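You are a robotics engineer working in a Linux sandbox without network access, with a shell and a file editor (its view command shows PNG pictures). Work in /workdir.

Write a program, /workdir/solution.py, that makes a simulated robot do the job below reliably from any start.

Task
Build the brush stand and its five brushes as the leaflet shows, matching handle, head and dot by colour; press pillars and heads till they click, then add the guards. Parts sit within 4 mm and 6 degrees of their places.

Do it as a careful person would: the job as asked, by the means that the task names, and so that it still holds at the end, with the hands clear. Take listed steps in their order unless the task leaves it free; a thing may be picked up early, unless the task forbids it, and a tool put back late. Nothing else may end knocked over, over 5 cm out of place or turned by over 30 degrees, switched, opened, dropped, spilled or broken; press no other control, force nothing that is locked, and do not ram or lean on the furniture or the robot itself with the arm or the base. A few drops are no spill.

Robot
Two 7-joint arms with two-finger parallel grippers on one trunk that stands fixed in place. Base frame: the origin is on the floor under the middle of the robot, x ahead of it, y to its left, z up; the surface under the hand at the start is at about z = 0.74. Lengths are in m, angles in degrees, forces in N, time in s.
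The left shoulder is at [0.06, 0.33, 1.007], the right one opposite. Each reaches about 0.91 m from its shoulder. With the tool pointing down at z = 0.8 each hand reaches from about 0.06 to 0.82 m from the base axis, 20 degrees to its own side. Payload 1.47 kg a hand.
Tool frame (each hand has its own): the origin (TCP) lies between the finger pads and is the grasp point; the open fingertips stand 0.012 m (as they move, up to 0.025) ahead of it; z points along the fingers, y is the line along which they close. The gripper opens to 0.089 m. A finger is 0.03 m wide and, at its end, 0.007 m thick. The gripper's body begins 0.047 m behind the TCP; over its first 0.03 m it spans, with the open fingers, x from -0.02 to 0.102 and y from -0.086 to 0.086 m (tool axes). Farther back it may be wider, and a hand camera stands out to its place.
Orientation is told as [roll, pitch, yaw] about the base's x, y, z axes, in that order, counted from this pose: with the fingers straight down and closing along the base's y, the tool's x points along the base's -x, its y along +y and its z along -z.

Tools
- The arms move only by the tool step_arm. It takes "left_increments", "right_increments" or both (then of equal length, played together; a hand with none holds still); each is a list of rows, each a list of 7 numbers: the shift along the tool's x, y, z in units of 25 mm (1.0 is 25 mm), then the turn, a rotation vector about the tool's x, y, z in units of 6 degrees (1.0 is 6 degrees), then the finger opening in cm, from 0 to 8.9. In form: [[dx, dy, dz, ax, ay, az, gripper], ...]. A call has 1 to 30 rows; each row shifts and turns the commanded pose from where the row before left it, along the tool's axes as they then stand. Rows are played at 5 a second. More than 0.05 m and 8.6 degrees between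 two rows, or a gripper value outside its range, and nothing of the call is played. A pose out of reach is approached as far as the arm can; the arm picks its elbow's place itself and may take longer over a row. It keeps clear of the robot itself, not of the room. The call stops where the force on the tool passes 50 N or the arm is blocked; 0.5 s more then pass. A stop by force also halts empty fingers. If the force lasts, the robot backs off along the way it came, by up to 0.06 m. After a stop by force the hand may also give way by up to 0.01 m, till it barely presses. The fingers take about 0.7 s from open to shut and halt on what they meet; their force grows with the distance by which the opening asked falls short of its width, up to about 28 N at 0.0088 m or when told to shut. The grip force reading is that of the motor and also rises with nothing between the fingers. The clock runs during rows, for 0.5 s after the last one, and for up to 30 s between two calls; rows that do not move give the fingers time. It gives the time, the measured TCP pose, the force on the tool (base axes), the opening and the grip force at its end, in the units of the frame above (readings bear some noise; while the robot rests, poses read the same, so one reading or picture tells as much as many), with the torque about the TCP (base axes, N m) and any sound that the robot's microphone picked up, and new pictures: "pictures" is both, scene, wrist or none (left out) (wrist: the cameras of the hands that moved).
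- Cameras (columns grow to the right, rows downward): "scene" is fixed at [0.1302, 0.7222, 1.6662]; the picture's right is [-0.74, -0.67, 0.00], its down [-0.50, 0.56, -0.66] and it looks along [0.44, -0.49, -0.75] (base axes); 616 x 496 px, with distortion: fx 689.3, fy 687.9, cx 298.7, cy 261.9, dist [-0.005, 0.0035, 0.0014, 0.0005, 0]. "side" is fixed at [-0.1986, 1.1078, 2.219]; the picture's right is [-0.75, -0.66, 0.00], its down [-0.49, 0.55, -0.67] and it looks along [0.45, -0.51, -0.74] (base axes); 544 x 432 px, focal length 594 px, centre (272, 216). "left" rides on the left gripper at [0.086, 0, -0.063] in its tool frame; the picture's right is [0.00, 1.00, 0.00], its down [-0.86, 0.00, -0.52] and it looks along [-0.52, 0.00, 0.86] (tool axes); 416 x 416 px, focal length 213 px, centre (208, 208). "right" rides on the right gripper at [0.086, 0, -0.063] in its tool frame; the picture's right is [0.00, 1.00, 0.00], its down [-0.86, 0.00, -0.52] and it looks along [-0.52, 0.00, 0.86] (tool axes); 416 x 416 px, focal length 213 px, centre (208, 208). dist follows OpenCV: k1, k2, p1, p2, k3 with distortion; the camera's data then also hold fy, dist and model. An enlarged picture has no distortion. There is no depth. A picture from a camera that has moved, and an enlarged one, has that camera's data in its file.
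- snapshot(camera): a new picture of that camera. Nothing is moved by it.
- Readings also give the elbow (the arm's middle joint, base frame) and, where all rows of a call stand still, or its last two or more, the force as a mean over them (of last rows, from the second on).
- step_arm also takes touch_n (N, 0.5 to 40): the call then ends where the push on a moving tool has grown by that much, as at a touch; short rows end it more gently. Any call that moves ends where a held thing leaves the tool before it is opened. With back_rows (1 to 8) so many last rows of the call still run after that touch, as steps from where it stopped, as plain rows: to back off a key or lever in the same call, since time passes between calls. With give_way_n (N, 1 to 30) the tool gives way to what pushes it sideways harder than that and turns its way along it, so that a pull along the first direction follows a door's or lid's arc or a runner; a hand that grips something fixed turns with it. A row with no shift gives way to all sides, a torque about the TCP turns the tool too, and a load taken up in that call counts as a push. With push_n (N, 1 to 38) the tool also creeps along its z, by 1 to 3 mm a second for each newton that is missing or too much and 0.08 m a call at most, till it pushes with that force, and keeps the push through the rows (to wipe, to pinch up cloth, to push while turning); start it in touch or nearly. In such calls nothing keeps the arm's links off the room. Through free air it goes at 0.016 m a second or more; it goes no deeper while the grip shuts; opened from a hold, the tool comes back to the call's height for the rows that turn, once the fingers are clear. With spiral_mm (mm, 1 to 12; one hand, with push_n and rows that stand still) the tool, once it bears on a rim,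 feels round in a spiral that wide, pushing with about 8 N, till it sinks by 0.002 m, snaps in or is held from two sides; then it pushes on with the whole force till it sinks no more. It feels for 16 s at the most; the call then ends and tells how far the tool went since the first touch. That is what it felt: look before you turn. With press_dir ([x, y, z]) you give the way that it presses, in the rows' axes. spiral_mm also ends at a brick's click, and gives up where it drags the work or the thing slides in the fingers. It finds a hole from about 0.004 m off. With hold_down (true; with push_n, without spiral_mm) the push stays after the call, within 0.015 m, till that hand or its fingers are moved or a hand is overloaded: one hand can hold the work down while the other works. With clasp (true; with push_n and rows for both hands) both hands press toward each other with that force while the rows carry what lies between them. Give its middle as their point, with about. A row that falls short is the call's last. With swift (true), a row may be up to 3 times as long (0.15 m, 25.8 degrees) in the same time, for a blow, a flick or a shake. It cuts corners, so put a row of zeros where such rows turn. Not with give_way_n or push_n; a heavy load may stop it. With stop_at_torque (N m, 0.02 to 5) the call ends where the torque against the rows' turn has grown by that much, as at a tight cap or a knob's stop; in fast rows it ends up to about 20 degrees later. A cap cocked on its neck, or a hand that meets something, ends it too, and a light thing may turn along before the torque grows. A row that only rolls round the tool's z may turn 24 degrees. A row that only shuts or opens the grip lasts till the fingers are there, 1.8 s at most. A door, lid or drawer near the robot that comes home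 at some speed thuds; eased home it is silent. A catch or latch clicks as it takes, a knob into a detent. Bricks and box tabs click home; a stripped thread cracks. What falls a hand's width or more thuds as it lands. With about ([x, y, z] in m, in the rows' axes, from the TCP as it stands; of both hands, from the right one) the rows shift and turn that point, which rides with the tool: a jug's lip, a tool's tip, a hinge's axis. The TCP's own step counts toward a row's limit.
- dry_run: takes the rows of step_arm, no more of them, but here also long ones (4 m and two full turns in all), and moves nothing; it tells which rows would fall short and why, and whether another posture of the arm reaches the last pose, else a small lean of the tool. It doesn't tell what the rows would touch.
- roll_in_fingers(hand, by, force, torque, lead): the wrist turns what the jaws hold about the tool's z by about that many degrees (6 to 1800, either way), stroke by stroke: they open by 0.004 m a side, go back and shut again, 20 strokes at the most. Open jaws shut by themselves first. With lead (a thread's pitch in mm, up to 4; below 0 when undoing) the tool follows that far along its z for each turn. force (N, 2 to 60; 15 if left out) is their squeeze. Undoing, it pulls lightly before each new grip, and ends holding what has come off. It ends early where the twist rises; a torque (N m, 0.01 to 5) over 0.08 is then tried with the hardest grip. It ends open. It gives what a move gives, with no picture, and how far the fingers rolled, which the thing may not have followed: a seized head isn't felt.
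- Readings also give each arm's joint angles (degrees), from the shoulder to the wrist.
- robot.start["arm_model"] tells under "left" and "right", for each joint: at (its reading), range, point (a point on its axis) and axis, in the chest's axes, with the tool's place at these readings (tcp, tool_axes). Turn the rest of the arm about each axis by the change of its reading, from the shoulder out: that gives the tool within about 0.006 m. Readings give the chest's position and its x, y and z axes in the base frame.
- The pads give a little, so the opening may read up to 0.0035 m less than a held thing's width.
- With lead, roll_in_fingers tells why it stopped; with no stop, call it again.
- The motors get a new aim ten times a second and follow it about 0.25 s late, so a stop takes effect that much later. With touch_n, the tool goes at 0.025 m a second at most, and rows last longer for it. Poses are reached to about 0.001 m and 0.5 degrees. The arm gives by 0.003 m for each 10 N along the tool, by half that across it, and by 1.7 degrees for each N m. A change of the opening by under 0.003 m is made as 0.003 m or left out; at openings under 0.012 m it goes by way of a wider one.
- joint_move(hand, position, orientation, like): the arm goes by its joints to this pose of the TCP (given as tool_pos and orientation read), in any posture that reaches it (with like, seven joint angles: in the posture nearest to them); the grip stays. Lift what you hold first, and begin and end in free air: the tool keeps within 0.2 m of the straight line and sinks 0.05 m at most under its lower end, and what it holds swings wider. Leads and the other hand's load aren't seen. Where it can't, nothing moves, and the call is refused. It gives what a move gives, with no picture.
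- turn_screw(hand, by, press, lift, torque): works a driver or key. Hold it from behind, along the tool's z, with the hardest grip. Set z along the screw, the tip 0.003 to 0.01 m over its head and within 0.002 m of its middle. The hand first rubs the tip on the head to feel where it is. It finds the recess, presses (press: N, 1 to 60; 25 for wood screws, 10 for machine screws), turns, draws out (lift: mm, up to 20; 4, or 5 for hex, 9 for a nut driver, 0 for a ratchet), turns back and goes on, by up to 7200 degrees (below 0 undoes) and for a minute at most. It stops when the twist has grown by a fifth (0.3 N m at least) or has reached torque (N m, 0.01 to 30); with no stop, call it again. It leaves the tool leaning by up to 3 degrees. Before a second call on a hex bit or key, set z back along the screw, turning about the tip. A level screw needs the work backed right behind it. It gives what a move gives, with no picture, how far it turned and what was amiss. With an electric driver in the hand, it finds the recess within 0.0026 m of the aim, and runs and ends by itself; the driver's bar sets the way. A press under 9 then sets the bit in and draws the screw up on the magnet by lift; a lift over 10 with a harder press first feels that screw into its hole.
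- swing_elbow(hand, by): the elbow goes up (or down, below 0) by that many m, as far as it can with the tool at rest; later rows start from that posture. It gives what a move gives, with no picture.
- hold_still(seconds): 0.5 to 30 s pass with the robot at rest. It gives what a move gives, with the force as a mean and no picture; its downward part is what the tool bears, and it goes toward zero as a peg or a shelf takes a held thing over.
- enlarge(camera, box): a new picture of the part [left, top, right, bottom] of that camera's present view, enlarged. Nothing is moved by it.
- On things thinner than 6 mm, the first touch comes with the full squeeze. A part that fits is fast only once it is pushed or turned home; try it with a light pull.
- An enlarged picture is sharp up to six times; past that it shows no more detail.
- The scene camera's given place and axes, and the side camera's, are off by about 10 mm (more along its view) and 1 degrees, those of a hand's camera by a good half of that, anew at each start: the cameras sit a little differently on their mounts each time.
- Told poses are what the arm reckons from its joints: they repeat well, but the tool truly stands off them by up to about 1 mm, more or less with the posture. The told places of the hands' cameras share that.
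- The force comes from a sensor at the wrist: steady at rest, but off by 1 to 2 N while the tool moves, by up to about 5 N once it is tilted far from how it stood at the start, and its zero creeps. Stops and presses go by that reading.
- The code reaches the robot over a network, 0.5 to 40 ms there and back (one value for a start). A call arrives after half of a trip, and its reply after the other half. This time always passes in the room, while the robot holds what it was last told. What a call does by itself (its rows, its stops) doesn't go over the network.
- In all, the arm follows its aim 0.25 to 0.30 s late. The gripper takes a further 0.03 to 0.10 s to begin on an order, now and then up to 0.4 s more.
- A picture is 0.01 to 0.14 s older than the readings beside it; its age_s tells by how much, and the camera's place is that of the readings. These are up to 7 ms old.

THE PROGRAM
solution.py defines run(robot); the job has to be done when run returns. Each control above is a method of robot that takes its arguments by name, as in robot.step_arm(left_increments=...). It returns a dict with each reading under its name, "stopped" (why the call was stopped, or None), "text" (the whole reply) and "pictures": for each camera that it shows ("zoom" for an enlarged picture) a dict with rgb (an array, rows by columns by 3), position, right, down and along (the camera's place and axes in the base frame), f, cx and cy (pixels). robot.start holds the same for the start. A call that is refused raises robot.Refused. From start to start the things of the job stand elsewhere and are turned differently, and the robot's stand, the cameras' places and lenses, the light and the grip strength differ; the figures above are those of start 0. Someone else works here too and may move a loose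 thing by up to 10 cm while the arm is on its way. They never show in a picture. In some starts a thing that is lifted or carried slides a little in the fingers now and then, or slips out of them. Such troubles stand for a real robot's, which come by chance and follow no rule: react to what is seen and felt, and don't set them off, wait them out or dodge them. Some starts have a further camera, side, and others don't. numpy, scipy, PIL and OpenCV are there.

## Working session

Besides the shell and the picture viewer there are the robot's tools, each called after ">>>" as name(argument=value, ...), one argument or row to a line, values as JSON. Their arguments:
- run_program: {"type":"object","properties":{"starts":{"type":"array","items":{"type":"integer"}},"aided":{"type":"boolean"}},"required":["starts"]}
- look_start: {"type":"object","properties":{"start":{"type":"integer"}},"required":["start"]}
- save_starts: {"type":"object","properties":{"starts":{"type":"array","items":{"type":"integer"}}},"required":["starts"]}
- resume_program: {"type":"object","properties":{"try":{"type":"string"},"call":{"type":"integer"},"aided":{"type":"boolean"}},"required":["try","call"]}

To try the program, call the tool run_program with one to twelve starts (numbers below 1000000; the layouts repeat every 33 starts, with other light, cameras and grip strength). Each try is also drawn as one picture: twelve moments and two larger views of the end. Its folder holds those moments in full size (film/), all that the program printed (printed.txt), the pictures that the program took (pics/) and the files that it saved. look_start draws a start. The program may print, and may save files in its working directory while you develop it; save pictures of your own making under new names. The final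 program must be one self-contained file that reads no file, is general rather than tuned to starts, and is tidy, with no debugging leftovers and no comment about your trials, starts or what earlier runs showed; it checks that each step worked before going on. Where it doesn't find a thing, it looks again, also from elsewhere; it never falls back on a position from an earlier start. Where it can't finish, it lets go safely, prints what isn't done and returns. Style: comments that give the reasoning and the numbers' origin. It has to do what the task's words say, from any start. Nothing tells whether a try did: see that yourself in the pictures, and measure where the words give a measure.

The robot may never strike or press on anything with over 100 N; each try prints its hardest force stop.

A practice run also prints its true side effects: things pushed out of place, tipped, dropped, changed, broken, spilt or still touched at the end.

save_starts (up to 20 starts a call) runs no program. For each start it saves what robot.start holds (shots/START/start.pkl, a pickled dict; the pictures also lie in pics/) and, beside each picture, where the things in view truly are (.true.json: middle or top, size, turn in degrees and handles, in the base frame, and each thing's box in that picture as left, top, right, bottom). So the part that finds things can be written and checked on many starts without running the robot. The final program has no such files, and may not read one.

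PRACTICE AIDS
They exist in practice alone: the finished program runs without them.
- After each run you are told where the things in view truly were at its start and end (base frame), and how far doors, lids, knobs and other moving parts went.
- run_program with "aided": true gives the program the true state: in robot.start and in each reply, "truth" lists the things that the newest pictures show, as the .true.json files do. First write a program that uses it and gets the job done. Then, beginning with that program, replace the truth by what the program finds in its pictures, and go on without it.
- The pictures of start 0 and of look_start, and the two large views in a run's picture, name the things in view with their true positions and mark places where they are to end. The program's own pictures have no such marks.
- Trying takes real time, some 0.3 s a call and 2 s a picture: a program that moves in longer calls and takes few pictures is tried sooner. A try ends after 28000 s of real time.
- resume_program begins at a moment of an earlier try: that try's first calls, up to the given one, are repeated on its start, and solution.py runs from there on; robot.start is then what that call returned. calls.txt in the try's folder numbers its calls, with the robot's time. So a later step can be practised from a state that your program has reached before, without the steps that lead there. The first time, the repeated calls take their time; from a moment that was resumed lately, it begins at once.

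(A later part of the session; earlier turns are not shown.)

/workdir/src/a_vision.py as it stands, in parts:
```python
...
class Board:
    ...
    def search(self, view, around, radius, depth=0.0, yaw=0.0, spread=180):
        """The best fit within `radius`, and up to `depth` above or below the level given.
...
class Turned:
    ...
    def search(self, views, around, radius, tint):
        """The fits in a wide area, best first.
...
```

>>> run_program(
  starts=[4034,4035,4036,4037,5001,5102,5203,5304,5405,5506,5607,5708],
  aided=true,
)

```text
start 4034: the program ran to its end; ended at 782 s after 556 calls; force stops 0; side effects: none; picture: runs/024_start4034/film.png
truly, at the start (base frame, m): brush stand base middle [0.655, 0.015, 0.752], turned -163.0 degrees; holder plate middle [0.75, 0.288, 0.756], turned -84.0 degrees; pink brush handle middle [0.602, 0.272, 0.788], turned -84.0 degrees; clear brush guard middle [0.683, -0.229, 0.764], turned -96.0 degrees; teal brush handle middle [0.614, 0.169, 0.788], turned -84.0 degrees; clear brush guard middle [0.678, -0.28, 0.764], turned -96.0 degrees; yellow brush handle middle [0.591, 0.376, 0.788], turned -84.0 degrees; clear brush guard middle [0.672, -0.332, 0.764], turned -96.0 degrees; purple brush handle middle [0.608, 0.221, 0.788], turned -84.0 degrees; clear brush guard middle [0.667, -0.384, 0.764], turned -96.0 degrees; orange brush handle middle [0.597, 0.324, 0.788], turned -84.0 degrees; clear brush guard middle [0.662, -0.436, 0.764], turned -96.0 degrees; stand pillar middle [0.67, 0.32, 0.766], turned -84.0 degrees; stand pillar middle [0.678, 0.24, 0.766], turned -84.0 degrees; pink blending brush head middle [0.578, -0.375, 0.767], turned -96.0 degrees; teal flat top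 brush head middle [0.593, -0.22, 0.762], turned -96.0 degrees
truly, at the end (base frame, m): brush stand base middle [0.575, -0.025, 0.752], turned -113.0 degrees; holder plate middle [0.574, -0.025, 0.795], turned -113.0 degrees; pink brush handle middle [0.604, 0.042, 0.792], turned -106.0 degrees; clear brush guard middle [0.589, 0.01, 0.857], turned -122.0 degrees; teal brush handle middle [0.589, 0.009, 0.792], turned -98.0 degrees; clear brush guard middle [0.573, -0.026, 0.857], turned -71.0 degrees; yellow brush handle middle [0.574, -0.025, 0.792], turned -122.0 degrees; clear brush guard middle [0.603, 0.042, 0.858], turned -61.0 degrees; purple brush handle middle [0.56, -0.059, 0.792], turned -111.0 degrees; orange brush handle middle [0.546, -0.093, 0.792], turned -124.0 degrees; clear brush guard middle [0.545, -0.093, 0.857], turned -55.0 degrees; stand pillar middle [0.535, -0.117, 0.779], turned -122.0 degrees; stand pillar middle [0.614, 0.067, 0.779], turned -101.0 degrees; pink blending brush head middle [0.604, 0.042, 0.851], turned -57.0 degrees; teal flat top brush head middle [0.589, 0.009, 0.846], turned -74.0 degrees; yellow tapered brush head middle [0.574, -0.025, 0.851], turned -53.0 degrees
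The brush stand is built.

start 4035: the program ran to its end; ended at 798 s after 564 calls; force stops 0; side effects: none; picture: runs/024_start4035/film.png
truly, at the start (base frame, m): brush stand base middle [0.544, 0.14, 0.752], turned 134.0 degrees; holder plate middle [0.687, 0.426, 0.756], turned -95.0 degrees; pink brush handle middle [0.539, 0.439, 0.788], turned -95.0 degrees; clear brush guard middle [0.639, -0.034, 0.764], turned -93.0 degrees; teal brush handle middle [0.53, 0.335, 0.788], turned -95.0 degrees; clear brush guard middle [0.636, -0.086, 0.764], turned -93.0 degrees; yellow brush handle middle [0.548, 0.543, 0.788], turned -95.0 degrees; clear brush guard middle [0.634, -0.138, 0.764], turned -93.0 degrees; purple brush handle middle [0.535, 0.387, 0.788], turned -95.0 degrees; clear brush guard middle [0.631, -0.19, 0.764], turned -93.0 degrees; orange brush handle middle [0.544, 0.491, 0.788], turned -95.0 degrees; clear brush guard middle [0.628, -0.242, 0.764], turned -93.0 degrees; stand pillar middle [0.614, 0.472, 0.766], turned -95.0 degrees; stand pillar middle [0.607, 0.393, 0.766], turned -95.0 degrees; pink blending brush head middle [0.541, -0.185, 0.767], turned -93.0 degrees; teal flat top brush head middle [0.549, -0.03, 0.762], turned -93.0 degrees
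truly, at the end (base frame, m): brush stand base middle [0.541, 0.119, 0.752], turned 134.0 degrees; holder plate middle [0.541, 0.119, 0.795], turned -47.0 degrees; pink brush handle middle [0.592, 0.065, 0.792], turned -132.0 degrees; clear brush guard middle [0.566, 0.092, 0.858], turned -155.0 degrees; teal brush handle middle [0.567, 0.092, 0.792], turned -122.0 degrees; clear brush guard middle [0.49, 0.172, 0.857], turned -21.0 degrees; yellow brush handle middle [0.541, 0.119, 0.792], turned -143.0 degrees; clear brush guard middle [0.592, 0.065, 0.858], turned -117.0 degrees; purple brush handle middle [0.515, 0.146, 0.792], turned -124.0 degrees; clear brush guard middle [0.515, 0.146, 0.858], turned -11.0 degrees; orange brush handle middle [0.49, 0.172, 0.792], turned -133.0 degrees; clear brush guard middle [0.541, 0.119, 0.857], turned -34.0 degrees; stand pillar middle [0.472, 0.192, 0.779], turned -127.0 degrees; stand pillar middle [0.61, 0.047, 0.779], turned -129.0 degrees; pink blending brush head middle [0.592, 0.065, 0.851], turned -116.0 degrees; teal flat top brush head middle [0.566, 0.092, 0.846], turned -136.0 degrees
The brush stand is built.

start 4036: the program ran to its end; ended at 960 s after 761 calls; force stops 0; side effects: none; picture: runs/024_start4036/film.png
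truly, at the start (base frame, m): brush stand base middle [0.655, -0.06, 0.752], turned -21.0 degrees; holder plate middle [0.8, 0.318, 0.756], turned -79.0 degrees; pink brush handle middle [0.655, 0.29, 0.788], turned -79.0 degrees; clear brush guard middle [0.717, -0.182, 0.764], turned -89.0 degrees; teal brush handle middle [0.675, 0.188, 0.788], turned -79.0 degrees; clear brush guard middle [0.718, -0.234, 0.764], turned -89.0 degrees; yellow brush handle middle [0.635, 0.392, 0.788], turned -79.0 degrees; clear brush guard middle [0.719, -0.286, 0.764], turned -89.0 degrees; purple brush handle middle [0.665, 0.239, 0.788], turned -79.0 degrees; clear brush guard middle [0.72, -0.338, 0.764], turned -89.0 degrees; orange brush handle middle [0.645, 0.341, 0.788], turned -79.0 degrees; clear brush guard middle [0.722, -0.39, 0.764], turned -89.0 degrees; stand pillar middle [0.718, 0.343, 0.766], turned -79.0 degrees; stand pillar middle [0.733, 0.264, 0.766], turned -79.0 degrees; pink blending brush head middle [0.631, -0.34, 0.767], turned -89.0 degrees; teal flat top brush head middle [0.627, -0.184, 0.762], turned -89.0 degrees
truly, at the end (base frame, m): brush stand base middle [0.593, -0.011, 0.752], turned -100.0 degrees; holder plate middle [0.593, -0.011, 0.795], turned -100.0 degrees; pink brush handle middle [0.606, 0.061, 0.792], turned -101.0 degrees; clear brush guard middle [0.717, -0.182, 0.764], turned -89.0 degrees; teal brush handle middle [0.599, 0.025, 0.792], turned -96.0 degrees; clear brush guard middle [0.718, -0.234, 0.764], turned -89.0 degrees; yellow brush handle middle [0.593, -0.011, 0.792], turned -115.0 degrees; clear brush guard middle [0.719, -0.286, 0.764], turned -89.0 degrees; purple brush handle middle [0.586, -0.048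, 0.799], turned -107.0 degrees; clear brush guard middle [0.735, -0.339, 0.764], turned -83.0 degrees; orange brush handle middle [0.58, -0.084, 0.792], turned -131.0 degrees; clear brush guard middle [0.578, -0.089, 0.858], turned -96.0 degrees; stand pillar middle [0.575, -0.11, 0.779], turned -119.0 degrees; stand pillar middle [0.61, 0.087, 0.779], turned -98.0 degrees; pink blending brush head middle [0.606, 0.061, 0.851], turned -47.0 degrees; teal flat top brush head middle [0.599, 0.025, 0.846], turned -61.0 degrees
21guards the guard does not go into its place
21guards the guard does not go into its place
21guards the guard does not go into its place
21guards the guard does not go into its place
Not done: the guards and all that comes after; the guard does not go into its place.

start 4037: the program ran to its end; ended at 589 s after 429 calls; force stops 2, the hardest at 58 N; side effects: br teal head is still touched; picture: runs/024_start4037/film.png
truly, at the start (base frame, m): brush stand base middle [0.739, -0.004, 0.752], turned 147.0 degrees; holder plate middle [0.782, 0.264, 0.756], turned -102.0 degrees; pink brush handle middle [0.638, 0.295, 0.788], turned -102.0 degrees; clear brush guard middle [0.71, -0.173, 0.764], turned -93.0 degrees; teal brush handle middle [0.616, 0.193, 0.788], turned -102.0 degrees; clear brush guard middle [0.707, -0.225, 0.764], turned -93.0 degrees; yellow brush handle middle [0.66, 0.397, 0.788], turned -102.0 degrees; clear brush guard middle [0.704, -0.277, 0.764], turned -93.0 degrees; purple brush handle middle [0.627, 0.244, 0.788], turned -102.0 degrees; clear brush guard middle [0.701, -0.329, 0.764], turned -93.0 degrees; orange brush handle middle [0.649, 0.346, 0.788], turned -102.0 degrees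; clear brush guard middle [0.699, -0.38, 0.764], turned -93.0 degrees; stand pillar middle [0.716, 0.319, 0.766], turned -102.0 degrees; stand pillar middle [0.7, 0.241, 0.766], turned -102.0 degrees; pink blending brush head middle [0.612, -0.324, 0.767], turned -93.0 degrees; teal flat top brush head middle [0.62, -0.168, 0.762], turned -93.0 degrees
truly, at the end (base frame, m): brush stand base middle [0.569, 0.008, 0.752], turned 84.0 degrees; holder plate middle [0.57, 0.008, 0.795], turned -96.0 degrees; pink brush handle middle [0.562, -0.065, 0.792], turned -141.0 degrees; clear brush guard middle [0.71, -0.173, 0.764], turned -93.0 degrees; teal brush handle middle [0.627, -0.166, 0.792], turned -142.0 degrees; clear brush guard middle [0.707, -0.225, 0.764], turned -93.0 degrees; yellow brush handle middle [0.569, 0.008, 0.792], turned -149.0 degrees; clear brush guard middle [0.704, -0.277, 0.764], turned -93.0 degrees; purple brush handle middle [0.573, 0.045, 0.792], turned -123.0 degrees; clear brush guard middle [0.701, -0.329, 0.764], turned -93.0 degrees; orange brush handle middle [0.576, 0.081, 0.792], turned -129.0 degrees; clear brush guard middle [0.699, -0.38, 0.764], turned -93.0 degrees; stand pillar middle [0.579, 0.108, 0.779], turned -126.0 degrees; stand pillar middle [0.559, -0.091, 0.779], turned -140.0 degrees; pink blending brush head middle [0.565, -0.065, 0.851], turned -50.0 degrees; teal flat top brush head middle [0.637, -0.163, 0.846], turned -91.0 degrees
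04base the right hand was stopped on its way (stopped in row 9 (right hand): the held thing left the tool; the commanded pose is now the measured one)
04base the base is not where it was
16heads the head does not go into its place
Not done: the heads and all that comes after; the right hand was stopped on its way (stopped in row 11 (right hand): the force on the tool passed its limit at 50 N (the readings are from after the stop); the commanded pose is now the measured one).
The hands could not be cleared: the right hand was stopped on its way (stopped in row 3 (right hand): the force on the tool passed its limit at 58 N (the readings are from after the stop); the commanded pose is now the measured one).

start 5001: the program ran to its end; ended at 757 s after 522 calls; force stops 0; side effects: none; picture: runs/024_start5001/film.png
truly, at the start (base frame, m): brush stand base middle [0.672, 0.035, 0.752], turned -51.0 degrees; holder plate middle [0.768, 0.322, 0.756], turned -89.0 degrees; pink brush handle middle [0.62, 0.32, 0.788], turned -89.0 degrees; clear brush guard middle [0.725, -0.132, 0.764], turned -87.0 degrees; teal brush handle middle [0.622, 0.216, 0.788], turned -89.0 degrees; clear brush guard middle [0.727, -0.184, 0.764], turned -87.0 degrees; yellow brush handle middle [0.619, 0.424, 0.788], turned -89.0 degrees; clear brush guard middle [0.729, -0.236, 0.764], turned -87.0 degrees; purple brush handle middle [0.621, 0.268, 0.788], turned -89.0 degrees; clear brush guard middle [0.732, -0.288, 0.764], turned -87.0 degrees; orange brush handle middle [0.62, 0.372, 0.788], turned -89.0 degrees; clear brush guard middle [0.734, -0.34, 0.764], turned -87.0 degrees; stand pillar middle [0.692, 0.361, 0.766], turned -89.0 degrees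; stand pillar middle [0.693, 0.281, 0.766], turned -89.0 degrees; pink blending brush head middle [0.642, -0.292, 0.767], turned -87.0 degrees; teal flat top brush head middle [0.635, -0.136, 0.762], turned -87.0 degrees
truly, at the end (base frame, m): brush stand base middle [0.592, 0.036, 0.752], turned -80.0 degrees; holder plate middle [0.592, 0.036, 0.795], turned -81.0 degrees; pink brush handle middle [0.58, 0.109, 0.792], turned -108.0 degrees; clear brush guard middle [0.591, 0.037, 0.857], turned -94.0 degrees; teal brush handle middle [0.586, 0.072, 0.792], turned -104.0 degrees; clear brush guard middle [0.58, 0.109, 0.857], turned -40.0 degrees; yellow brush handle middle [0.592, 0.036, 0.792], turned -127.0 degrees; clear brush guard middle [0.587, 0.072, 0.857], turned -33.0 degrees; purple brush handle middle [0.598, 0.0, 0.792], turned -115.0 degrees; clear brush guard middle [0.598, 0.0, 0.858], turned -30.0 degrees; orange brush handle middle [0.605, -0.037, 0.792], turned -127.0 degrees; clear brush guard middle [0.605, -0.037, 0.857], turned -23.0 degrees; stand pillar middle [0.608, -0.062, 0.779], turned -129.0 degrees; stand pillar middle [0.575, 0.135, 0.779], turned -106.0 degrees; pink blending brush head middle [0.58, 0.109, 0.851], turned -32.0 degrees; teal flat top brush head middle [0.586, 0.072, 0.846], turned -44.0 degrees
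The brush stand is built.

start 5102: the program ran to its end; ended at 794 s after 532 calls; force stops 0; side effects: none; picture: runs/024_start5102/film.png
truly, at the start (base frame, m): brush stand base middle [0.607, 0.091, 0.752], turned 81.0 degrees; holder plate middle [0.818, 0.397, 0.756], turned -88.0 degrees; pink brush handle middle [0.67, 0.392, 0.788], turned -88.0 degrees; clear brush guard middle [0.751, -0.117, 0.764], turned -89.0 degrees; teal brush handle middle [0.674, 0.288, 0.788], turned -88.0 degrees; clear brush guard middle [0.751, -0.169, 0.764], turned -89.0 degrees; yellow brush handle middle [0.667, 0.496, 0.788], turned -88.0 degrees; clear brush guard middle [0.752, -0.221, 0.764], turned -89.0 degrees; purple brush handle middle [0.672, 0.34, 0.788], turned -88.0 degrees; clear brush guard middle [0.752, -0.273, 0.764], turned -89.0 degrees; orange brush handle middle [0.669, 0.444, 0.788], turned -88.0 degrees; clear brush guard middle [0.753, -0.325, 0.764], turned -89.0 degrees; stand pillar middle [0.741, 0.435, 0.766], turned -88.0 degrees; stand pillar middle [0.744, 0.355, 0.766], turned -88.0 degrees; pink blending brush head middle [0.662, -0.274, 0.767], turned -89.0 degrees; teal flat top brush head middle [0.661, -0.118, 0.762], turned -89.0 degrees
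truly, at the end (base frame, m): brush stand base middle [0.607, 0.051, 0.752], turned 91.0 degrees; holder plate middle [0.607, 0.051, 0.795], turned -89.0 degrees; pink brush handle middle [0.609, -0.022, 0.792], turned -128.0 degrees; clear brush guard middle [0.607, 0.052, 0.858], turned -102.0 degrees; teal brush handle middle [0.608, 0.014, 0.792], turned -113.0 degrees; clear brush guard middle [0.606, 0.087, 0.858], turned -51.0 degrees; yellow brush handle middle [0.607, 0.052, 0.792], turned -134.0 degrees; clear brush guard middle [0.605, 0.124, 0.857], turned -44.0 degrees; purple brush handle middle [0.606, 0.088, 0.792], turned -114.0 degrees; clear brush guard middle [0.608, 0.013, 0.857], turned -42.0 degrees; orange brush handle middle [0.606, 0.125, 0.792], turned -121.0 degrees; clear brush guard middle [0.608, -0.023, 0.857], turned -36.0 degrees; stand pillar middle [0.605, 0.151, 0.779], turned -117.0 degrees; stand pillar middle [0.609, -0.049, 0.779], turned -133.0 degrees; pink blending brush head middle [0.609, -0.022, 0.851], turned -41.0 degrees; teal flat top brush head middle [0.608, 0.014, 0.846], turned -56.0 degrees
The brush stand is built.

start 5203: the program ran to its end; ended at 770 s after 526 calls; force stops 0; side effects: none; picture: runs/024_start5203/film.png
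truly, at the start (base frame, m): brush stand base middle [0.682, 0.12, 0.752], turned 149.0 degrees; holder plate middle [0.756, 0.405, 0.756], turned -98.0 degrees; pink brush handle middle [0.61, 0.426, 0.788], turned -98.0 degrees; clear brush guard middle [0.669, -0.05, 0.764], turned -92.0 degrees; teal brush handle middle [0.595, 0.323, 0.788], turned -98.0 degrees; clear brush guard middle [0.667, -0.102, 0.764], turned -92.0 degrees; yellow brush handle middle [0.624, 0.529, 0.788], turned -98.0 degrees; clear brush guard middle [0.665, -0.154, 0.764], turned -92.0 degrees; purple brush handle middle [0.602, 0.374, 0.788], turned -98.0 degrees; clear brush guard middle [0.664, -0.206, 0.764], turned -92.0 degrees; orange brush handle middle [0.617, 0.477, 0.788], turned -98.0 degrees; clear brush guard middle [0.662, -0.258, 0.764], turned -92.0 degrees; stand pillar middle [0.686, 0.455, 0.766], turned -98.0 degrees; stand pillar middle [0.675, 0.376, 0.766], turned -98.0 degrees; pink blending brush head middle [0.574, -0.203, 0.767], turned -92.0 degrees; teal flat top brush head middle [0.579, -0.047, 0.762], turned -92.0 degrees
truly, at the end (base frame, m): brush stand base middle [0.601, 0.109, 0.752], turned 129.0 degrees; holder plate middle [0.601, 0.11, 0.795], turned -51.0 degrees; pink brush handle middle [0.648, 0.052, 0.792], turned -133.0 degrees; clear brush guard middle [0.624, 0.08, 0.857], turned -130.0 degrees; teal brush handle middle [0.624, 0.081, 0.792], turned -121.0 degrees; clear brush guard middle [0.554, 0.166, 0.858], turned -23.0 degrees; yellow brush handle middle [0.601, 0.11, 0.792], turned -140.0 degrees; clear brush guard middle [0.648, 0.053, 0.857], turned -120.0 degrees; purple brush handle middle [0.578, 0.139, 0.792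], turned -122.0 degrees; clear brush guard middle [0.578, 0.139, 0.858], turned -12.0 degrees; orange brush handle middle [0.555, 0.167, 0.792], turned -131.0 degrees; clear brush guard middle [0.601, 0.11, 0.857], turned -110.0 degrees; stand pillar middle [0.538, 0.187, 0.779], turned -125.0 degrees; stand pillar middle [0.664, 0.032, 0.779], turned -128.0 degrees; pink blending brush head middle [0.648, 0.052, 0.851], turned -118.0 degrees; teal flat top brush head middle [0.624, 0.081, 0.846], turned -135.0 degrees
The brush stand is built.

start 5304: the program ran to its end; ended at 758 s after 530 calls; force stops 0; side effects: none; picture: runs/024_start5304/film.png
truly, at the start (base frame, m): brush stand base middle [0.654, 0.133, 0.752], turned 177.0 degrees; holder plate middle [0.698, 0.399, 0.756], turned -77.0 degrees; pink brush handle middle [0.554, 0.364, 0.788], turned -77.0 degrees; clear brush guard middle [0.617, -0.105, 0.764], turned -83.0 degrees; teal brush handle middle [0.578, 0.263, 0.788], turned -77.0 degrees; clear brush guard middle [0.624, -0.157, 0.764], turned -83.0 degrees; yellow brush handle middle [0.53, 0.465, 0.788], turned -77.0 degrees; clear brush guard middle [0.63, -0.208, 0.764], turned -83.0 degrees; purple brush handle middle [0.566, 0.314, 0.788], turned -77.0 degrees; clear brush guard middle [0.636, -0.26, 0.764], turned -83.0 degrees; orange brush handle middle [0.542, 0.415, 0.788], turned -77.0 degrees; clear brush guard middle [0.643, -0.312, 0.764], turned -83.0 degrees; stand pillar middle [0.615, 0.42, 0.766], turned -77.0 degrees; stand pillar middle [0.633, 0.342, 0.766], turned -77.0 degrees; pink blending brush head middle [0.547, -0.271, 0.767], turned -83.0 degrees; teal flat top brush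 head middle [0.528, -0.116, 0.762], turned -83.0 degrees
truly, at the end (base frame, m): brush stand base middle [0.554, 0.084, 0.752], turned 137.0 degrees; holder plate middle [0.553, 0.084, 0.795], turned -43.0 degrees; pink brush handle middle [0.607, 0.033, 0.792], turned -109.0 degrees; clear brush guard middle [0.553, 0.084, 0.857], turned -160.0 degrees; teal brush handle middle [0.58, 0.058, 0.792], turned -96.0 degrees; clear brush guard middle [0.58, 0.059, 0.858], turned -109.0 degrees; yellow brush handle middle [0.554, 0.084, 0.792], turned -118.0 degrees; clear brush guard middle [0.607, 0.034, 0.858], turned -102.0 degrees; purple brush handle middle [0.526, 0.11, 0.792], turned -100.0 degrees; clear brush guard middle [0.526, 0.11, 0.858], turned -96.0 degrees; orange brush handle middle [0.499, 0.135, 0.792], turned -111.0 degrees; clear brush guard middle [0.499, 0.135, 0.857], turned -88.0 degrees; stand pillar middle [0.481, 0.152, 0.779], turned -107.0 degrees; stand pillar middle [0.626, 0.015, 0.779], turned -107.0 degrees; pink blending brush head middle [0.607, 0.033, 0.851], turned -96.0 degrees; teal flat top brush head middle [0.58, 0.058, 0.846], turned -115.0 degrees
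The brush stand is built.

start 5405: the program ran to its end; ended at 784 s after 539 calls; force stops 0; side effects: none; picture: runs/024_start5405/film.png
truly, at the start (base frame, m): brush stand base middle [0.622, -0.076, 0.752], turned 119.0 degrees; holder plate middle [0.787, 0.226, 0.756], turned -93.0 degrees; pink brush handle middle [0.639, 0.233, 0.788], turned -93.0 degrees; clear brush guard middle [0.699, -0.244, 0.764], turned -89.0 degrees; teal brush handle middle [0.634, 0.129, 0.788], turned -93.0 degrees; clear brush guard middle [0.7, -0.296, 0.764], turned -89.0 degrees; yellow brush handle middle [0.644, 0.337, 0.788], turned -93.0 degrees; clear brush guard middle [0.7, -0.348, 0.764], turned -89.0 degrees; purple brush handle middle [0.637, 0.181, 0.788], turned -93.0 degrees; clear brush guard middle [0.701, -0.4, 0.764], turned -89.0 degrees; orange brush handle middle [0.642, 0.285, 0.788], turned -93.0 degrees; clear brush guard middle [0.701, -0.452, 0.764], turned -89.0 degrees; stand pillar middle [0.713, 0.269, 0.766], turned -93.0 degrees; stand pillar middle [0.709, 0.189, 0.766], turned -93.0 degrees; pink blending brush head middle [0.611, -0.401, 0.767], turned -89.0 degrees; teal flat top brush head middle [0.609, -0.245, 0.762], turned -89.0 degrees
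truly, at the end (base frame, m): brush stand base middle [0.602, -0.047, 0.752], turned 69.0 degrees; holder plate middle [0.601, -0.046, 0.795], turned -111.0 degrees; pink brush handle middle [0.574, -0.115, 0.792], turned -122.0 degrees; clear brush guard middle [0.6, -0.047, 0.858], turned -114.0 degrees; teal brush handle middle [0.588, -0.081, 0.792], turned -112.0 degrees; clear brush guard middle [0.615, -0.012, 0.857], turned -62.0 degrees; yellow brush handle middle [0.601, -0.047, 0.792], turned -127.0 degrees; clear brush guard middle [0.628, 0.022, 0.858], turned -56.0 degrees; purple brush handle middle [0.615, -0.012, 0.792], turned -111.0 degrees; clear brush guard middle [0.588, -0.081, 0.858], turned -50.0 degrees; orange brush handle middle [0.628, 0.022, 0.792], turned -108.0 degrees; clear brush guard middle [0.574, -0.115, 0.858], turned -46.0 degrees; stand pillar middle [0.638, 0.046, 0.779], turned -113.0 degrees; stand pillar middle [0.565, -0.14, 0.779], turned -123.0 degrees; pink blending brush head middle [0.574, -0.115, 0.851], turned -48.0 degrees; teal flat top brush head middle [0.588, -0.081, 0.846], turned -70.0 degrees
The brush stand is built.

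start 5506: the program ran to its end; ended at 759 s after 512 calls; force stops 0; side effects: none; picture: runs/024_start5506/film.png
truly, at the start (base frame, m): brush stand base middle [0.649, -0.062, 0.752], turned -57.0 degrees; holder plate middle [0.801, 0.265, 0.756], turned -84.0 degrees; pink brush handle middle [0.654, 0.251, 0.788], turned -84.0 degrees; clear brush guard middle [0.726, -0.242, 0.764], turned -92.0 degrees; teal brush handle middle [0.664, 0.148, 0.788], turned -84.0 degrees; clear brush guard middle [0.724, -0.294, 0.764], turned -92.0 degrees; yellow brush handle middle [0.643, 0.355, 0.788], turned -84.0 degrees; clear brush guard middle [0.722, -0.346, 0.764], turned -92.0 degrees; purple brush handle middle [0.659, 0.199, 0.788], turned -84.0 degrees; clear brush guard middle [0.72, -0.398, 0.764], turned -92.0 degrees; orange brush handle middle [0.648, 0.303, 0.788], turned -84.0 degrees; clear brush guard middle [0.718, -0.45, 0.764], turned -92.0 degrees; stand pillar middle [0.721, 0.298, 0.766], turned -84.0 degrees; stand pillar middle [0.729, 0.218, 0.766], turned -84.0 degrees; pink blending brush head middle [0.63, -0.394, 0.767], turned -92.0 degrees; teal flat top brush head middle [0.636, -0.238, 0.762], turned -92.0 degrees
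truly, at the end (base frame, m): brush stand base middle [0.619, -0.032, 0.752], turned -107.0 degrees; holder plate middle [0.619, -0.032, 0.795], turned -107.0 degrees; pink brush handle middle [0.64, 0.039, 0.792], turned -103.0 degrees; clear brush guard middle [0.619, -0.032, 0.858], turned -111.0 degrees; teal brush handle middle [0.63, 0.003, 0.792], turned -99.0 degrees; clear brush guard middle [0.63, 0.003, 0.857], turned -61.0 degrees; yellow brush handle middle [0.619, -0.031, 0.792], turned -116.0 degrees; clear brush guard middle [0.641, 0.039, 0.858], turned -54.0 degrees; purple brush handle middle [0.608, -0.068, 0.792], turned -110.0 degrees; clear brush guard middle [0.608, -0.068, 0.857], turned -51.0 degrees; orange brush handle middle [0.597, -0.103, 0.792], turned -120.0 degrees; clear brush guard middle [0.597, -0.103, 0.858], turned -44.0 degrees; stand pillar middle [0.59, -0.127, 0.779], turned -122.0 degrees; stand pillar middle [0.648, 0.064, 0.779], turned -101.0 degrees; pink blending brush head middle [0.64, 0.039, 0.851], turned -48.0 degrees; teal flat top brush head middle [0.63, 0.003, 0.846], turned -67.0 degrees
The brush stand is built.

start 5607: the program ran to its end; ended at 755 s after 536 calls; force stops 0; side effects: none; picture: runs/024_start5607/film.png
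truly, at the start (base frame, m): brush stand base middle [0.527, -0.075, 0.752], turned -74.0 degrees; holder plate middle [0.756, 0.208, 0.756], turned -98.0 degrees; pink brush handle middle [0.609, 0.229, 0.788], turned -98.0 degrees; clear brush guard middle [0.648, -0.259, 0.764], turned -89.0 degrees; teal brush handle middle [0.594, 0.126, 0.788], turned -98.0 degrees; clear brush guard middle [0.648, -0.311, 0.764], turned -89.0 degrees; yellow brush handle middle [0.624, 0.332, 0.788], turned -98.0 degrees; clear brush guard middle [0.649, -0.363, 0.764], turned -89.0 degrees; purple brush handle middle [0.602, 0.178, 0.788], turned -98.0 degrees; clear brush guard middle [0.65, -0.415, 0.764], turned -89.0 degrees; orange brush handle middle [0.617, 0.281, 0.788], turned -98.0 degrees; clear brush guard middle [0.65, -0.467, 0.764], turned -89.0 degrees; stand pillar middle [0.686, 0.258, 0.766], turned -98.0 degrees; stand pillar middle [0.675, 0.179, 0.766], turned -98.0 degrees; pink blending brush head middle [0.56, -0.417, 0.767], turned -89.0 degrees; teal flat top brush head middle [0.558, -0.261, 0.762], turned -89.0 degrees
truly, at the end (base frame, m): brush stand base middle [0.528, -0.055, 0.752], turned -104.0 degrees; holder plate middle [0.528, -0.054, 0.795], turned -104.0 degrees; pink brush handle middle [0.545, 0.018, 0.792], turned -120.0 degrees; clear brush guard middle [0.545, 0.018, 0.857], turned -61.0 degrees; teal brush handle middle [0.537, -0.018, 0.792], turned -114.0 degrees; clear brush guard middle [0.536, -0.019, 0.857], turned -53.0 degrees; yellow brush handle middle [0.527, -0.055, 0.792], turned -138.0 degrees; clear brush guard middle [0.526, -0.055, 0.857], turned -35.0 degrees; purple brush handle middle [0.519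, -0.091, 0.792], turned -126.0 degrees; clear brush guard middle [0.518, -0.091, 0.857], turned -43.0 degrees; orange brush handle middle [0.51, -0.126, 0.792], turned -141.0 degrees; clear brush guard middle [0.509, -0.126, 0.857], turned -37.0 degrees; stand pillar middle [0.504, -0.152, 0.779], turned -146.0 degrees; stand pillar middle [0.552, 0.042, 0.779], turned -114.0 degrees; pink blending brush head middle [0.545, 0.018, 0.851], turned -38.0 degrees; teal flat top brush head middle [0.537, -0.018, 0.846], turned -60.0 degrees
The brush stand is built.

start 5708: the program ran to its end; ended at 789 s after 533 calls; force stops 0; side effects: none; picture: runs/024_start5708/film.png
truly, at the start (base frame, m): brush stand base middle [0.658, -0.072, 0.752], turned 53.0 degrees; holder plate middle [0.81, 0.25, 0.756], turned -91.0 degrees; pink brush handle middle [0.662, 0.252, 0.788], turned -91.0 degrees; clear brush guard middle [0.778, -0.286, 0.764], turned -99.0 degrees; teal brush handle middle [0.66, 0.148, 0.788], turned -91.0 degrees; clear brush guard middle [0.77, -0.337, 0.764], turned -99.0 degrees; yellow brush handle middle [0.663, 0.356, 0.788], turned -91.0 degrees; clear brush guard middle [0.762, -0.389, 0.764], turned -99.0 degrees; purple brush handle middle [0.661, 0.2, 0.788], turned -91.0 degrees; clear brush guard middle [0.754, -0.44, 0.764], turned -99.0 degrees; orange brush handle middle [0.662, 0.304, 0.788], turned -91.0 degrees; clear brush guard middle [0.745, -0.491, 0.764], turned -99.0 degrees; stand pillar middle [0.734, 0.291, 0.766], turned -91.0 degrees; stand pillar middle [0.733, 0.211, 0.766], turned -91.0 degrees; pink blending brush head middle [0.665, -0.426, 0.767], turned -99.0 degrees; teal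 flat top brush head middle [0.689, -0.272, 0.762], turned -99.0 degrees
truly, at the end (base frame, m): brush stand base middle [0.627, -0.021, 0.752], turned 73.0 degrees; holder plate middle [0.627, -0.021, 0.795], turned -107.0 degrees; pink brush handle middle [0.605, -0.093, 0.792], turned -121.0 degrees; clear brush guard middle [0.628, -0.021, 0.857], turned -119.0 degrees; teal brush handle middle [0.617, -0.057, 0.792], turned -109.0 degrees; clear brush guard middle [0.648, 0.049, 0.857], turned -9.0 degrees; yellow brush handle middle [0.628, -0.021, 0.792], turned -125.0 degrees; clear brush guard middle [0.638, 0.015, 0.857], turned -58.0 degrees; purple brush handle middle [0.638, 0.014, 0.792], turned -108.0 degrees; clear brush guard middle [0.616, -0.057, 0.857], turned -54.0 degrees; orange brush handle middle [0.648, 0.049, 0.792], turned -115.0 degrees; clear brush guard middle [0.605, -0.093, 0.858], turned -2.0 degrees; stand pillar middle [0.656, 0.074, 0.779], turned -110.0 degrees; stand pillar middle [0.598, -0.117, 0.779], turned -119.0 degrees; pink blending brush head middle [0.605, -0.093, 0.851], turned -57.0 degrees; teal flat top brush head middle [0.616, -0.057, 0.846], turned -68.0 degrees
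24guards the guard is not where it was seen
The brush stand is built.
```

```bash
cd /workdir && L=runs/024_start4037/log.txt; n=$(grep -n "left the tool" $L | head -1 | cut -d: -f1); sed -n "$((n-9)),$((n+22))p" $L | cut -c1-185; echo ......; n=$(grep -n "STEP 16" $L | head -1 | cut -d: -f1); sed -n "$((n+10)),$((n+62))p" $L | grep -v "LOOK\|settle" | cut -c1-170
```

```text
LEAN 20
   60 travel r 132.1 [0.733, -0.0026, 0.8183] [-0.1, 20.0, 147.2] F [0.2, 0.2, 0.1] w 0.0888  
  LOOK 018_04base_set_base call 62
FIT set_base BASE 0.77 [ 0.7398 -0.0048  0.756 ] 147.2 d [0.6 0.9 0. ] vs truth 0.8 -0.8 -0.0 yaw 0.2 tilt 0 
   63 settle r 134.2 [0.7336, -0.0024, 0.81] [-0.2, 20.1, 147.2] F [0.0, -0.2, 0.4] w 0.0888  
   64 settle r 135.3 [0.7336, -0.002, 0.8108] [-0.1, 20.0, 147.2] F [0.4, -0.2, 0.3] w 0.0888  
   65 lower r 137.9 [0.7343, -0.0017, 0.7674] [-0.2, 20.0, 147.2] F [0.2, -0.1, 0.2] w 0.0888  
  lowered -0.5
   66 grip r 139.6 [0.7342, -0.0016, 0.7673] [-0.2, 20.0, 147.2] F [-1.6, -0.8, 0.4] w 0.06  
   67 set_base r 141.9 [0.6102, 0.0065, 0.7888] [-0.1, 20.0, 101.6] F [-0.1, -0.1, 0.5] w 0.0 stopped in row 9 (right hand): the held thing left the tool; the commanded pose is now the 
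   68 lower r 143.5 [0.6104, 0.0073, 0.7678] [-0.1, 19.9, 101.8] F [-1.4, -0.7, 4.5] w 0.0  
  lowered 2.9
   69 grip r 145.3 [0.6092, 0.007, 0.7669] [-0.1, 19.7, 101.8] F [-2.6, -0.8, 0.0] w 0.0852  
TROUBLE 04base the right hand was stopped on its way (stopped in row 9 (right hand): the held thing left the tool; the commanded pose is now the measured one)
   70 rise r 146.6 [0.6097, 0.0064, 0.9142] [-0.2, 19.7, 101.7] F [0.0, -0.1, -0.2] w 0.0852  
STEP 04base t 146.6
PLACE [0.61  0.006 0.756] 87 move (array([-0.04,  0.  ,  0.  ]), np.float64(0.0))
   71 travel r 150.6 [0.4503, -0.5008, 1.0299] [0.1, 0.0, -179.9] F [0.4, 0.2, -0.1] w 0.0852  
LEAN 0
   72 travel l 154.9 [0.6114, 0.0057, 0.815] [-0.1, -0.1, 87.2] F [0.0, 0.3, -0.2] w 0.0888  
  LOOK 019_04base_set_base call 74
FIT set_base BASE 0.03 [0.6115 0.0105 0.756 ] 86.9 d [1.3 4.  0. ] vs truth -78.5 3.5 -0.0 yaw -27.1 tilt 0 
   75 travel l 160.3 [0.5096, 0.0067, 1.0194] [0.2, 20.1, -179.8] F [0.3, 0.1, 0.1] w 0.0888  
  LOOK 020_04base_find_board call 77
FIT find_board BASE 0.77 [0.69  0.006 0.756] 114.2 d [79.8 -0.5  0. ] vs truth 0.0 -1.0 -0.0 yaw 0.2 tilt 0 
TROUBLE 04base the base is not where it was
STEP 04base t 161.3
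PLACE [0.69  0.006 0.756] 114 move (array([-0.12,  0.  ,  0.  ]), np.float64(-30.0))
LEAN 0
   78 travel l 166.9 [0.6906, 0.0056, 0.8151] [-0.2, -0.1, 114.2] F [0.4, -0.2, -0.1] w 0.0888  
  LOOK 021_04base_set_base call 80
FIT set_base BASE 0.75 [0.6902 0.0066 0.756 ] 114.1 d [0.2 0.6 0. ] vs truth 0.2 -0.4 -0.0 yaw 0.1 tilt 0 
......
   384 lower r 540.5 [0.6208, -0.1675, 0.7802] [0.0, 0.0, -163.8] F [-0.2, 0.3, 0.1] w 0.0316  
  lowered -0.3
   385 grip r 541.4 [0.6209, -0.1675, 0.7804] [-0.1, 0.0, -163.8] F [0.0, 0.6, 0.2] w 0.0156  
   386 take_part r 542.6 [0.6202, -0.1676, 0.801] [0.0, 0.0, -163.8] F [0.0, 0.5, -0.3] w 0.0156  
   387 travel r 545.1 [0.5659, -0.0287, 0.8965] [0.0, -0.2, -134.2] F [-0.1, 0.6, -0.3] w 0.0156  
FIT see_held_part HEAD 0.41 [ 0.5653 -0.0288  0.86  ] 0.0 d [-0.3  0.3 -0.1] vs truth 0.3 0.2 -1.0 tilt 0 
FIT see_target HANDLE 0.59 [ 0.5654 -0.0286  0.748 ] 0.0 d [-0.3  0.3  0. ] vs truth 0.4 0.4 0.0 tilt 0 
   396 lower r 552.5 [0.5663, -0.0284, 0.8711] [0.0, -0.2, -134.2] F [0.1, 0.2, -0.3] w 0.0156 stopped in row 4 (right hand): the force on the tool changed by as much as 
  lowered 11.1
DOWN 16heads 6.1 off 0.2
INJECT weak
   397 press r 553.3 [0.566, -0.0283, 0.8707] [0.1, 0.0, -134.2] F [0.3, 0.6, 2.7] w 0.0156  
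   398 press r 554.1 [0.5659, -0.0284, 0.8714] [0.0, -0.2, -134.2] F [0.4, 0.4, 0.1] w 0.0156  
INSERT 16heads False gap 6.4
   399 travel r 555.5 [0.5666, -0.0281, 0.8993] [0.0, -0.1, -134.2] F [0.4, 0.6, 0.0] w 0.0156  
FIT see_held_part HEAD 0.37 [ 0.5662 -0.0286  0.8625] 0.0 d [ 0.4 -0.3  0.2] vs truth 1.2 0.4 0.5 tilt 0 
FIT see_target HANDLE 0.34 [ 0.5637 -0.0306  0.748 ] 0.0 d [-1.7 -2.   0. ] vs truth -1.3 -2.6 -28.0 tilt 1 
   407 lower r 561.8 [0.5637, -0.0298, 0.8708] [0.0, -0.2, -134.2] F [-0.1, 0.3, 0.2] w 0.0156 stopped in row 3 (right hand): the force on the tool changed by as much as 
  lowered 11.4
DOWN 16heads 6.4 off 0.6
INJECT weak
   408 press r 562.5 [0.5633, -0.0303, 0.8706] [0.1, 0.0, -134.2] F [0.3, 0.2, 4.2] w 0.0156  
   409 press r 563.3 [0.5635, -0.0293, 0.8703] [0.1, 0.1, -134.2] F [-0.3, 0.0, 6.7] w 0.0156  
   410 press r 564.1 [0.563, -0.0309, 0.871] [0.0, -0.2, -134.2] F [-0.2, 0.2, -0.1] w 0.0156  
INSERT 16heads False gap 6.6
   411 travel r 565.6 [0.5632, -0.0295, 0.8983] [0.0, -0.2, -134.2] F [0.2, 0.4, -0.4] w 0.0156  
FIT see_held_part HEAD 0.35 [ 0.5627 -0.0291  0.8619] 0.0 d [-0.9  0.9  0. ] vs truth 0.7 0.9 -0.1 tilt 0 
FIT see_target HANDLE 0.28 [ 0.5591 -0.0344  0.748 ] 0.0 d [-4.6 -3.8  0. ] vs truth -4.9 -5.4 -27.0 tilt 3 
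   416 travel r 570.6 [0.4669, 0.0068, 1.0196] [0.1, 19.9, -179.8] F [0.4, 0.3, -0.4] w 0.0156  
FIT find_board STAND 0.47 [0.5693 0.0083 0.756 ] 84.4 d [2.  2.1 0. ] vs truth 0.3 0.3 -0.0 tilt 0 
   419 travel r 575.5 [0.571, -0.0272, 0.9139] [0.4, 1.1, -134.2] F [0.5, 0.8, 19.8] w 0.0156  ['heard: snap']
FIT see_held_part HEAD 0.32 [ 0.5713 -0.0264  0.878 ] 0.0 d [0.  0.  0.4] vs truth 1.3 1.6 1.0 tilt 1 
FIT see_target HANDLE 0.29 [ 0.5661 -0.0334  0.748 ] 0.0 d [ 0.4 -4.9  0. ] vs truth -3.9 -5.4 -49.0 tilt 1 
   424 travel r 580.4 [0.4651, 0.0055, 1.0039] [0.1, 19.9, -180.0] F [0.2, 0.5, -0.3] w 0.0156  
FIT find_board STAND 0.46 [0.5695 0.0084 0.756 ] 84.4 d [0.2 0.1 0. ] vs truth 0.5 0.4 -0.0 tilt 0 
```

```bash
cd /workdir && L=runs/024_start4036/log.txt; grep "STEP\|INJECT\|INSERT\|DOWN\|FIT sits\|FIT insert" $L | cut -c1-130 | sed -n '/STEP 15/,/STEP 21/p' | head -48
```

```text
STEP 15heads t 413.4
DOWN 15heads 7.6 off 0.5
INSERT 15heads True gap 0.1
FIT sits HEAD 0.42 [ 0.5808 -0.0848  0.828 ] 0.0 d [0.4 0.6 0. ]  
STEP 16heads t 445.1
DOWN 16heads 7.4 off 0.4
INJECT weak
INSERT 16heads False gap 7.5
DOWN 16heads 12.7 off 0.6
INSERT 16heads True gap 7.4
FIT sits HEAD 0.40 [ 0.5781 -0.0566  0.828 ] 0.0 d [-3.3 -2.2  0. ]  
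STEP 17heads t 483.2
DOWN 17heads 5.8 off 0.8
INSERT 17heads True gap -0.4
FIT sits HEAD 0.53 [ 0.5935 -0.0117  0.828 ] 0.0 d [0.2 0.7 0. ]  
STEP 18heads t 515.0
DOWN 18heads 5.9 off 1.4
INJECT weak
INSERT 18heads True gap -0.5
FIT sits HEAD 0.48 [0.6004 0.0253 0.828 ] 0.0 d [0.5 1.3 0. ] vs truth 1.4 -0.7 0.0 tilt 0 
STEP 19heads t 547.5
DOWN 19heads 8.4 off 0.6
INSERT 19heads True gap -0.1
FIT sits HEAD 0.38 [0.6065 0.0608 0.828 ] 0.0 d [0.5 0.5 0. ] vs truth 1.5 -0.2 0.0 tilt 0 
STEP 20guards t 579.1
DOWN 20guards -0.7 off 0.4
INSERT 20guards True gap -0.7
FIT sits GUARD 0.35 [ 0.5802 -0.0848  0.8375] 0.0 d [-0.6  0.1  0. ] vs truth 1.2 0.2 0.5 tilt 1 
STEP 21guards t 617.9
```

```bash
cd /workdir && cat > tmp/sl.py <<'EOF'
import glob,re,sys
for f in sorted(glob.glob('/workdir/runs/02[0-9]_start*/log.txt')):
    out=[]
    for l in open(f):
        if l.startswith('FIT see_held_part'):
            dz=float(re.search(r' d \[([^\]]*)\]',l).group(1).split()[2]);e=float(l.split('truth')[1].split()[2]) if 'truth' in l else 0
            if dz-e<-2.2: out.append((l.split()[2],dz,e))
        if 'left the tool' in l: out.append('OUT')
        if l.startswith('HELDPLATE'):
            v=[float(x) for x in re.findall(r'-?\d+\.\d*',l.split('vs')[0])]
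            if max(map(abs,v))>2: out.append(l.split('vs')[0])
    if out: print(f.split('/')[-2],out)
EOF
python tmp/sl.py; grep -h "INSERT\|INJECT\|DOWN" runs/024_start4037/log.txt | head -14; echo; grep -h "INSERT\|INJECT\|DOWN" runs/024_start4034/log.txt | head -9;  grep -h -A3 "INJECT" runs/024_start4035/log.txt | grep -v settle | head -3; grep -h "DOWN.*inf" runs/024_start*/log.txt; L=runs/024_start4034/log.txt;  n=$(grep -n "INJECT" $L | head -1 | cut -d: -f1); sed -n "$((n)),$((n+20))p" $L | cut -c1-140; grep -c "INSERT.*guards True" $L
```

```text
020_start21 ['HELDPLATE [ 0.5 -0.2  2.5] [ 0.   0.4 -0.4] ']
020_start23 [('WHOLE_HANDLE', -1.7, 1.0)]
021_start33 [('HEAD', -3.3, 0)]
023_start2036 [('WHOLE_HANDLE', -0.7, 1.6)]
023_start3001 [('WHOLE_HANDLE', -4.5, 0.2), ('HEAD', -1.3, 1.1), ('HEAD', -7.7, 0.5)]
023_start3105 [('WHOLE_HANDLE', -2.3, 0.1)]
023_start3209 ['HELDPLATE [0.3 0.2 5.4] [-0.  -0.1  0.1] ']
023_start3313 [('PILLAR', -3.6, 0.1), ('WHOLE_HANDLE', -2.4, 1.0)]
023_start3625 [('HEAD', -2.0, 1.1)]
024_start4035 ['OUT', ('HEAD', -2.3, 0)]
024_start4036 [('GUARD', -12.6, 0.5), ('GUARD', -11.0, 3.1), ('GUARD', -0.3, 3.6), ('GUARD', -0.3, 3.4), ('GUARD', -10.8, 5.0), ('GUARD', -0.7, 4.8), ('GUARD', -1.6, 5.6), ('GUARD', -0.5, 6.1), ('GUARD', -0.6, 5.1), ('GUARD', 0.1, 3.6)]
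024_start4037 ['OUT', 'OUT']
024_start5102 [('WHOLE_HANDLE', -3.4, 0.0)]
024_start5304 [('HEAD', -2.7, -0.2)]
024_start5405 ['HELDPLATE [0.2 0.3 2.7] [ 0.  -0.  -0.1] ']
DOWN 05pillars 0.6 off 0.2
INJECT weak
INJECT weak
INSERT 05pillars False gap -0.6
DOWN 05pillars 1.8 off 0.4
INSERT 05pillars True gap -0.8
DOWN 06pillars 1.6 off 0.4
INJECT weak
INJECT weak
INSERT 06pillars False gap 2.1
DOWN 06pillars 2.5 off 0.7
INSERT 06pillars True gap 1.3
DOWN 07plate -0.4 off 0.8
DOWN 09handles -0.3 off 0.4

DOWN 05pillars 1.7 off 0.6
INJECT weak
INSERT 05pillars True gap 22.0
DOWN 06pillars 1.1 off 0.3
INJECT weak
INSERT 06pillars True gap 19.1
DOWN 07plate 0.2 off 0.2
DOWN 09handles 0.5 off 0.7
INSERT 09handles True gap 0.5
INJECT nothing
--
INJECT nothing
DOWN 07plate inf off 0.2
DOWN 09handles inf off 0.2
DOWN 15heads inf off 0.6
DOWN 20guards inf off 0.3
INJECT weak
   93 press l 175.2 [0.6148, 0.0667, 0.7991] [-0.2, 0.3, 154.7] F [0.3, -1.2, 4.2] w 0.016  
   94 press l 176.0 [0.615, 0.0667, 0.799] [-0.2, 0.3, 154.7] F [-1.6, -0.3, 8.7] w 0.016  
   95 press l 176.7 [0.6151, 0.0668, 0.7989] [0.0, 0.3, 154.7] F [-2.8, 1.0, 12.7] w 0.016  
   96 press l 177.6 [0.6142, 0.067, 0.7995] [0.1, -0.1, 154.7] F [0.8, -1.0, -0.2] w 0.016  
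   97 grip l 178.6 [0.6143, 0.067, 0.7997] [0.1, -0.1, 154.7] F [0.5, -0.9, 0.0] w 0.0228  
   98 regrip l 179.8 [0.6141, 0.0666, 0.8208] [0.1, 0.0, 154.7] F [0.2, -0.6, -0.4] w 0.0228  
   99 grip l 180.7 [0.6142, 0.0666, 0.8208] [0.1, 0.0, 154.7] F [0.3, -0.5, -0.5] w 0.0076  
   100 press l 181.5 [0.615, 0.0664, 0.8204] [0.1, 0.1, 154.7] F [-0.7, -0.2, 3.7] w 0.0076  
   101 press l 182.2 [0.6149, 0.0664, 0.8204] [0.1, 0.4, 154.7] F [-0.2, -0.1, 7.2] w 0.0076  
   102 press l 183.0 [0.6153, 0.0663, 0.8203] [0.0, 0.2, 154.7] F [-0.8, -0.4, 11.0] w 0.0076  
   103 press l 183.8 [0.6152, 0.0662, 0.8201] [-0.1, 0.6, 154.7] F [0.8, -0.5, 14.0] w 0.0076  
   104 press l 184.5 [0.6147, 0.0668, 0.8193] [0.0, 0.6, 154.8] F [0.2, 0.6, 16.0] w 0.0076  ['heard: snap']
   105 press l 186.3 [0.6143, 0.0671, 0.8195] [0.1, 0.0, 154.8] F [0.7, -1.0, 0.0] w 0.0076  
INSERT 05pillars True gap 22.0
   106 grip l 188.1 [0.6147, 0.0671, 0.8201] [0.1, -0.1, 154.8] F [0.3, -0.7, -0.1] w 0.0228  
   107 rise l 189.2 [0.6147, 0.0664, 0.8698] [0.1, 0.0, 154.8] F [0.1, -0.4, -0.4] w 0.0228  
  LOOK 025_05pillars_sits call 109
FIT sits PILLAR 0.42 [0.6141 0.0671 0.756 ] 0.0 d [-0.6  0.1  0. ] vs truth 0.1 0.1 0.0 tilt 0 
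STEP 06pillars t 190.2
FIT sight_parts PLATE 0.79 [0.7494 0.2894 0.759 ] -83.7 d [87.4 10.5  0. ] vs truth -0.6 1.4 0.0 yaw 0.3 tilt 0 
5
```

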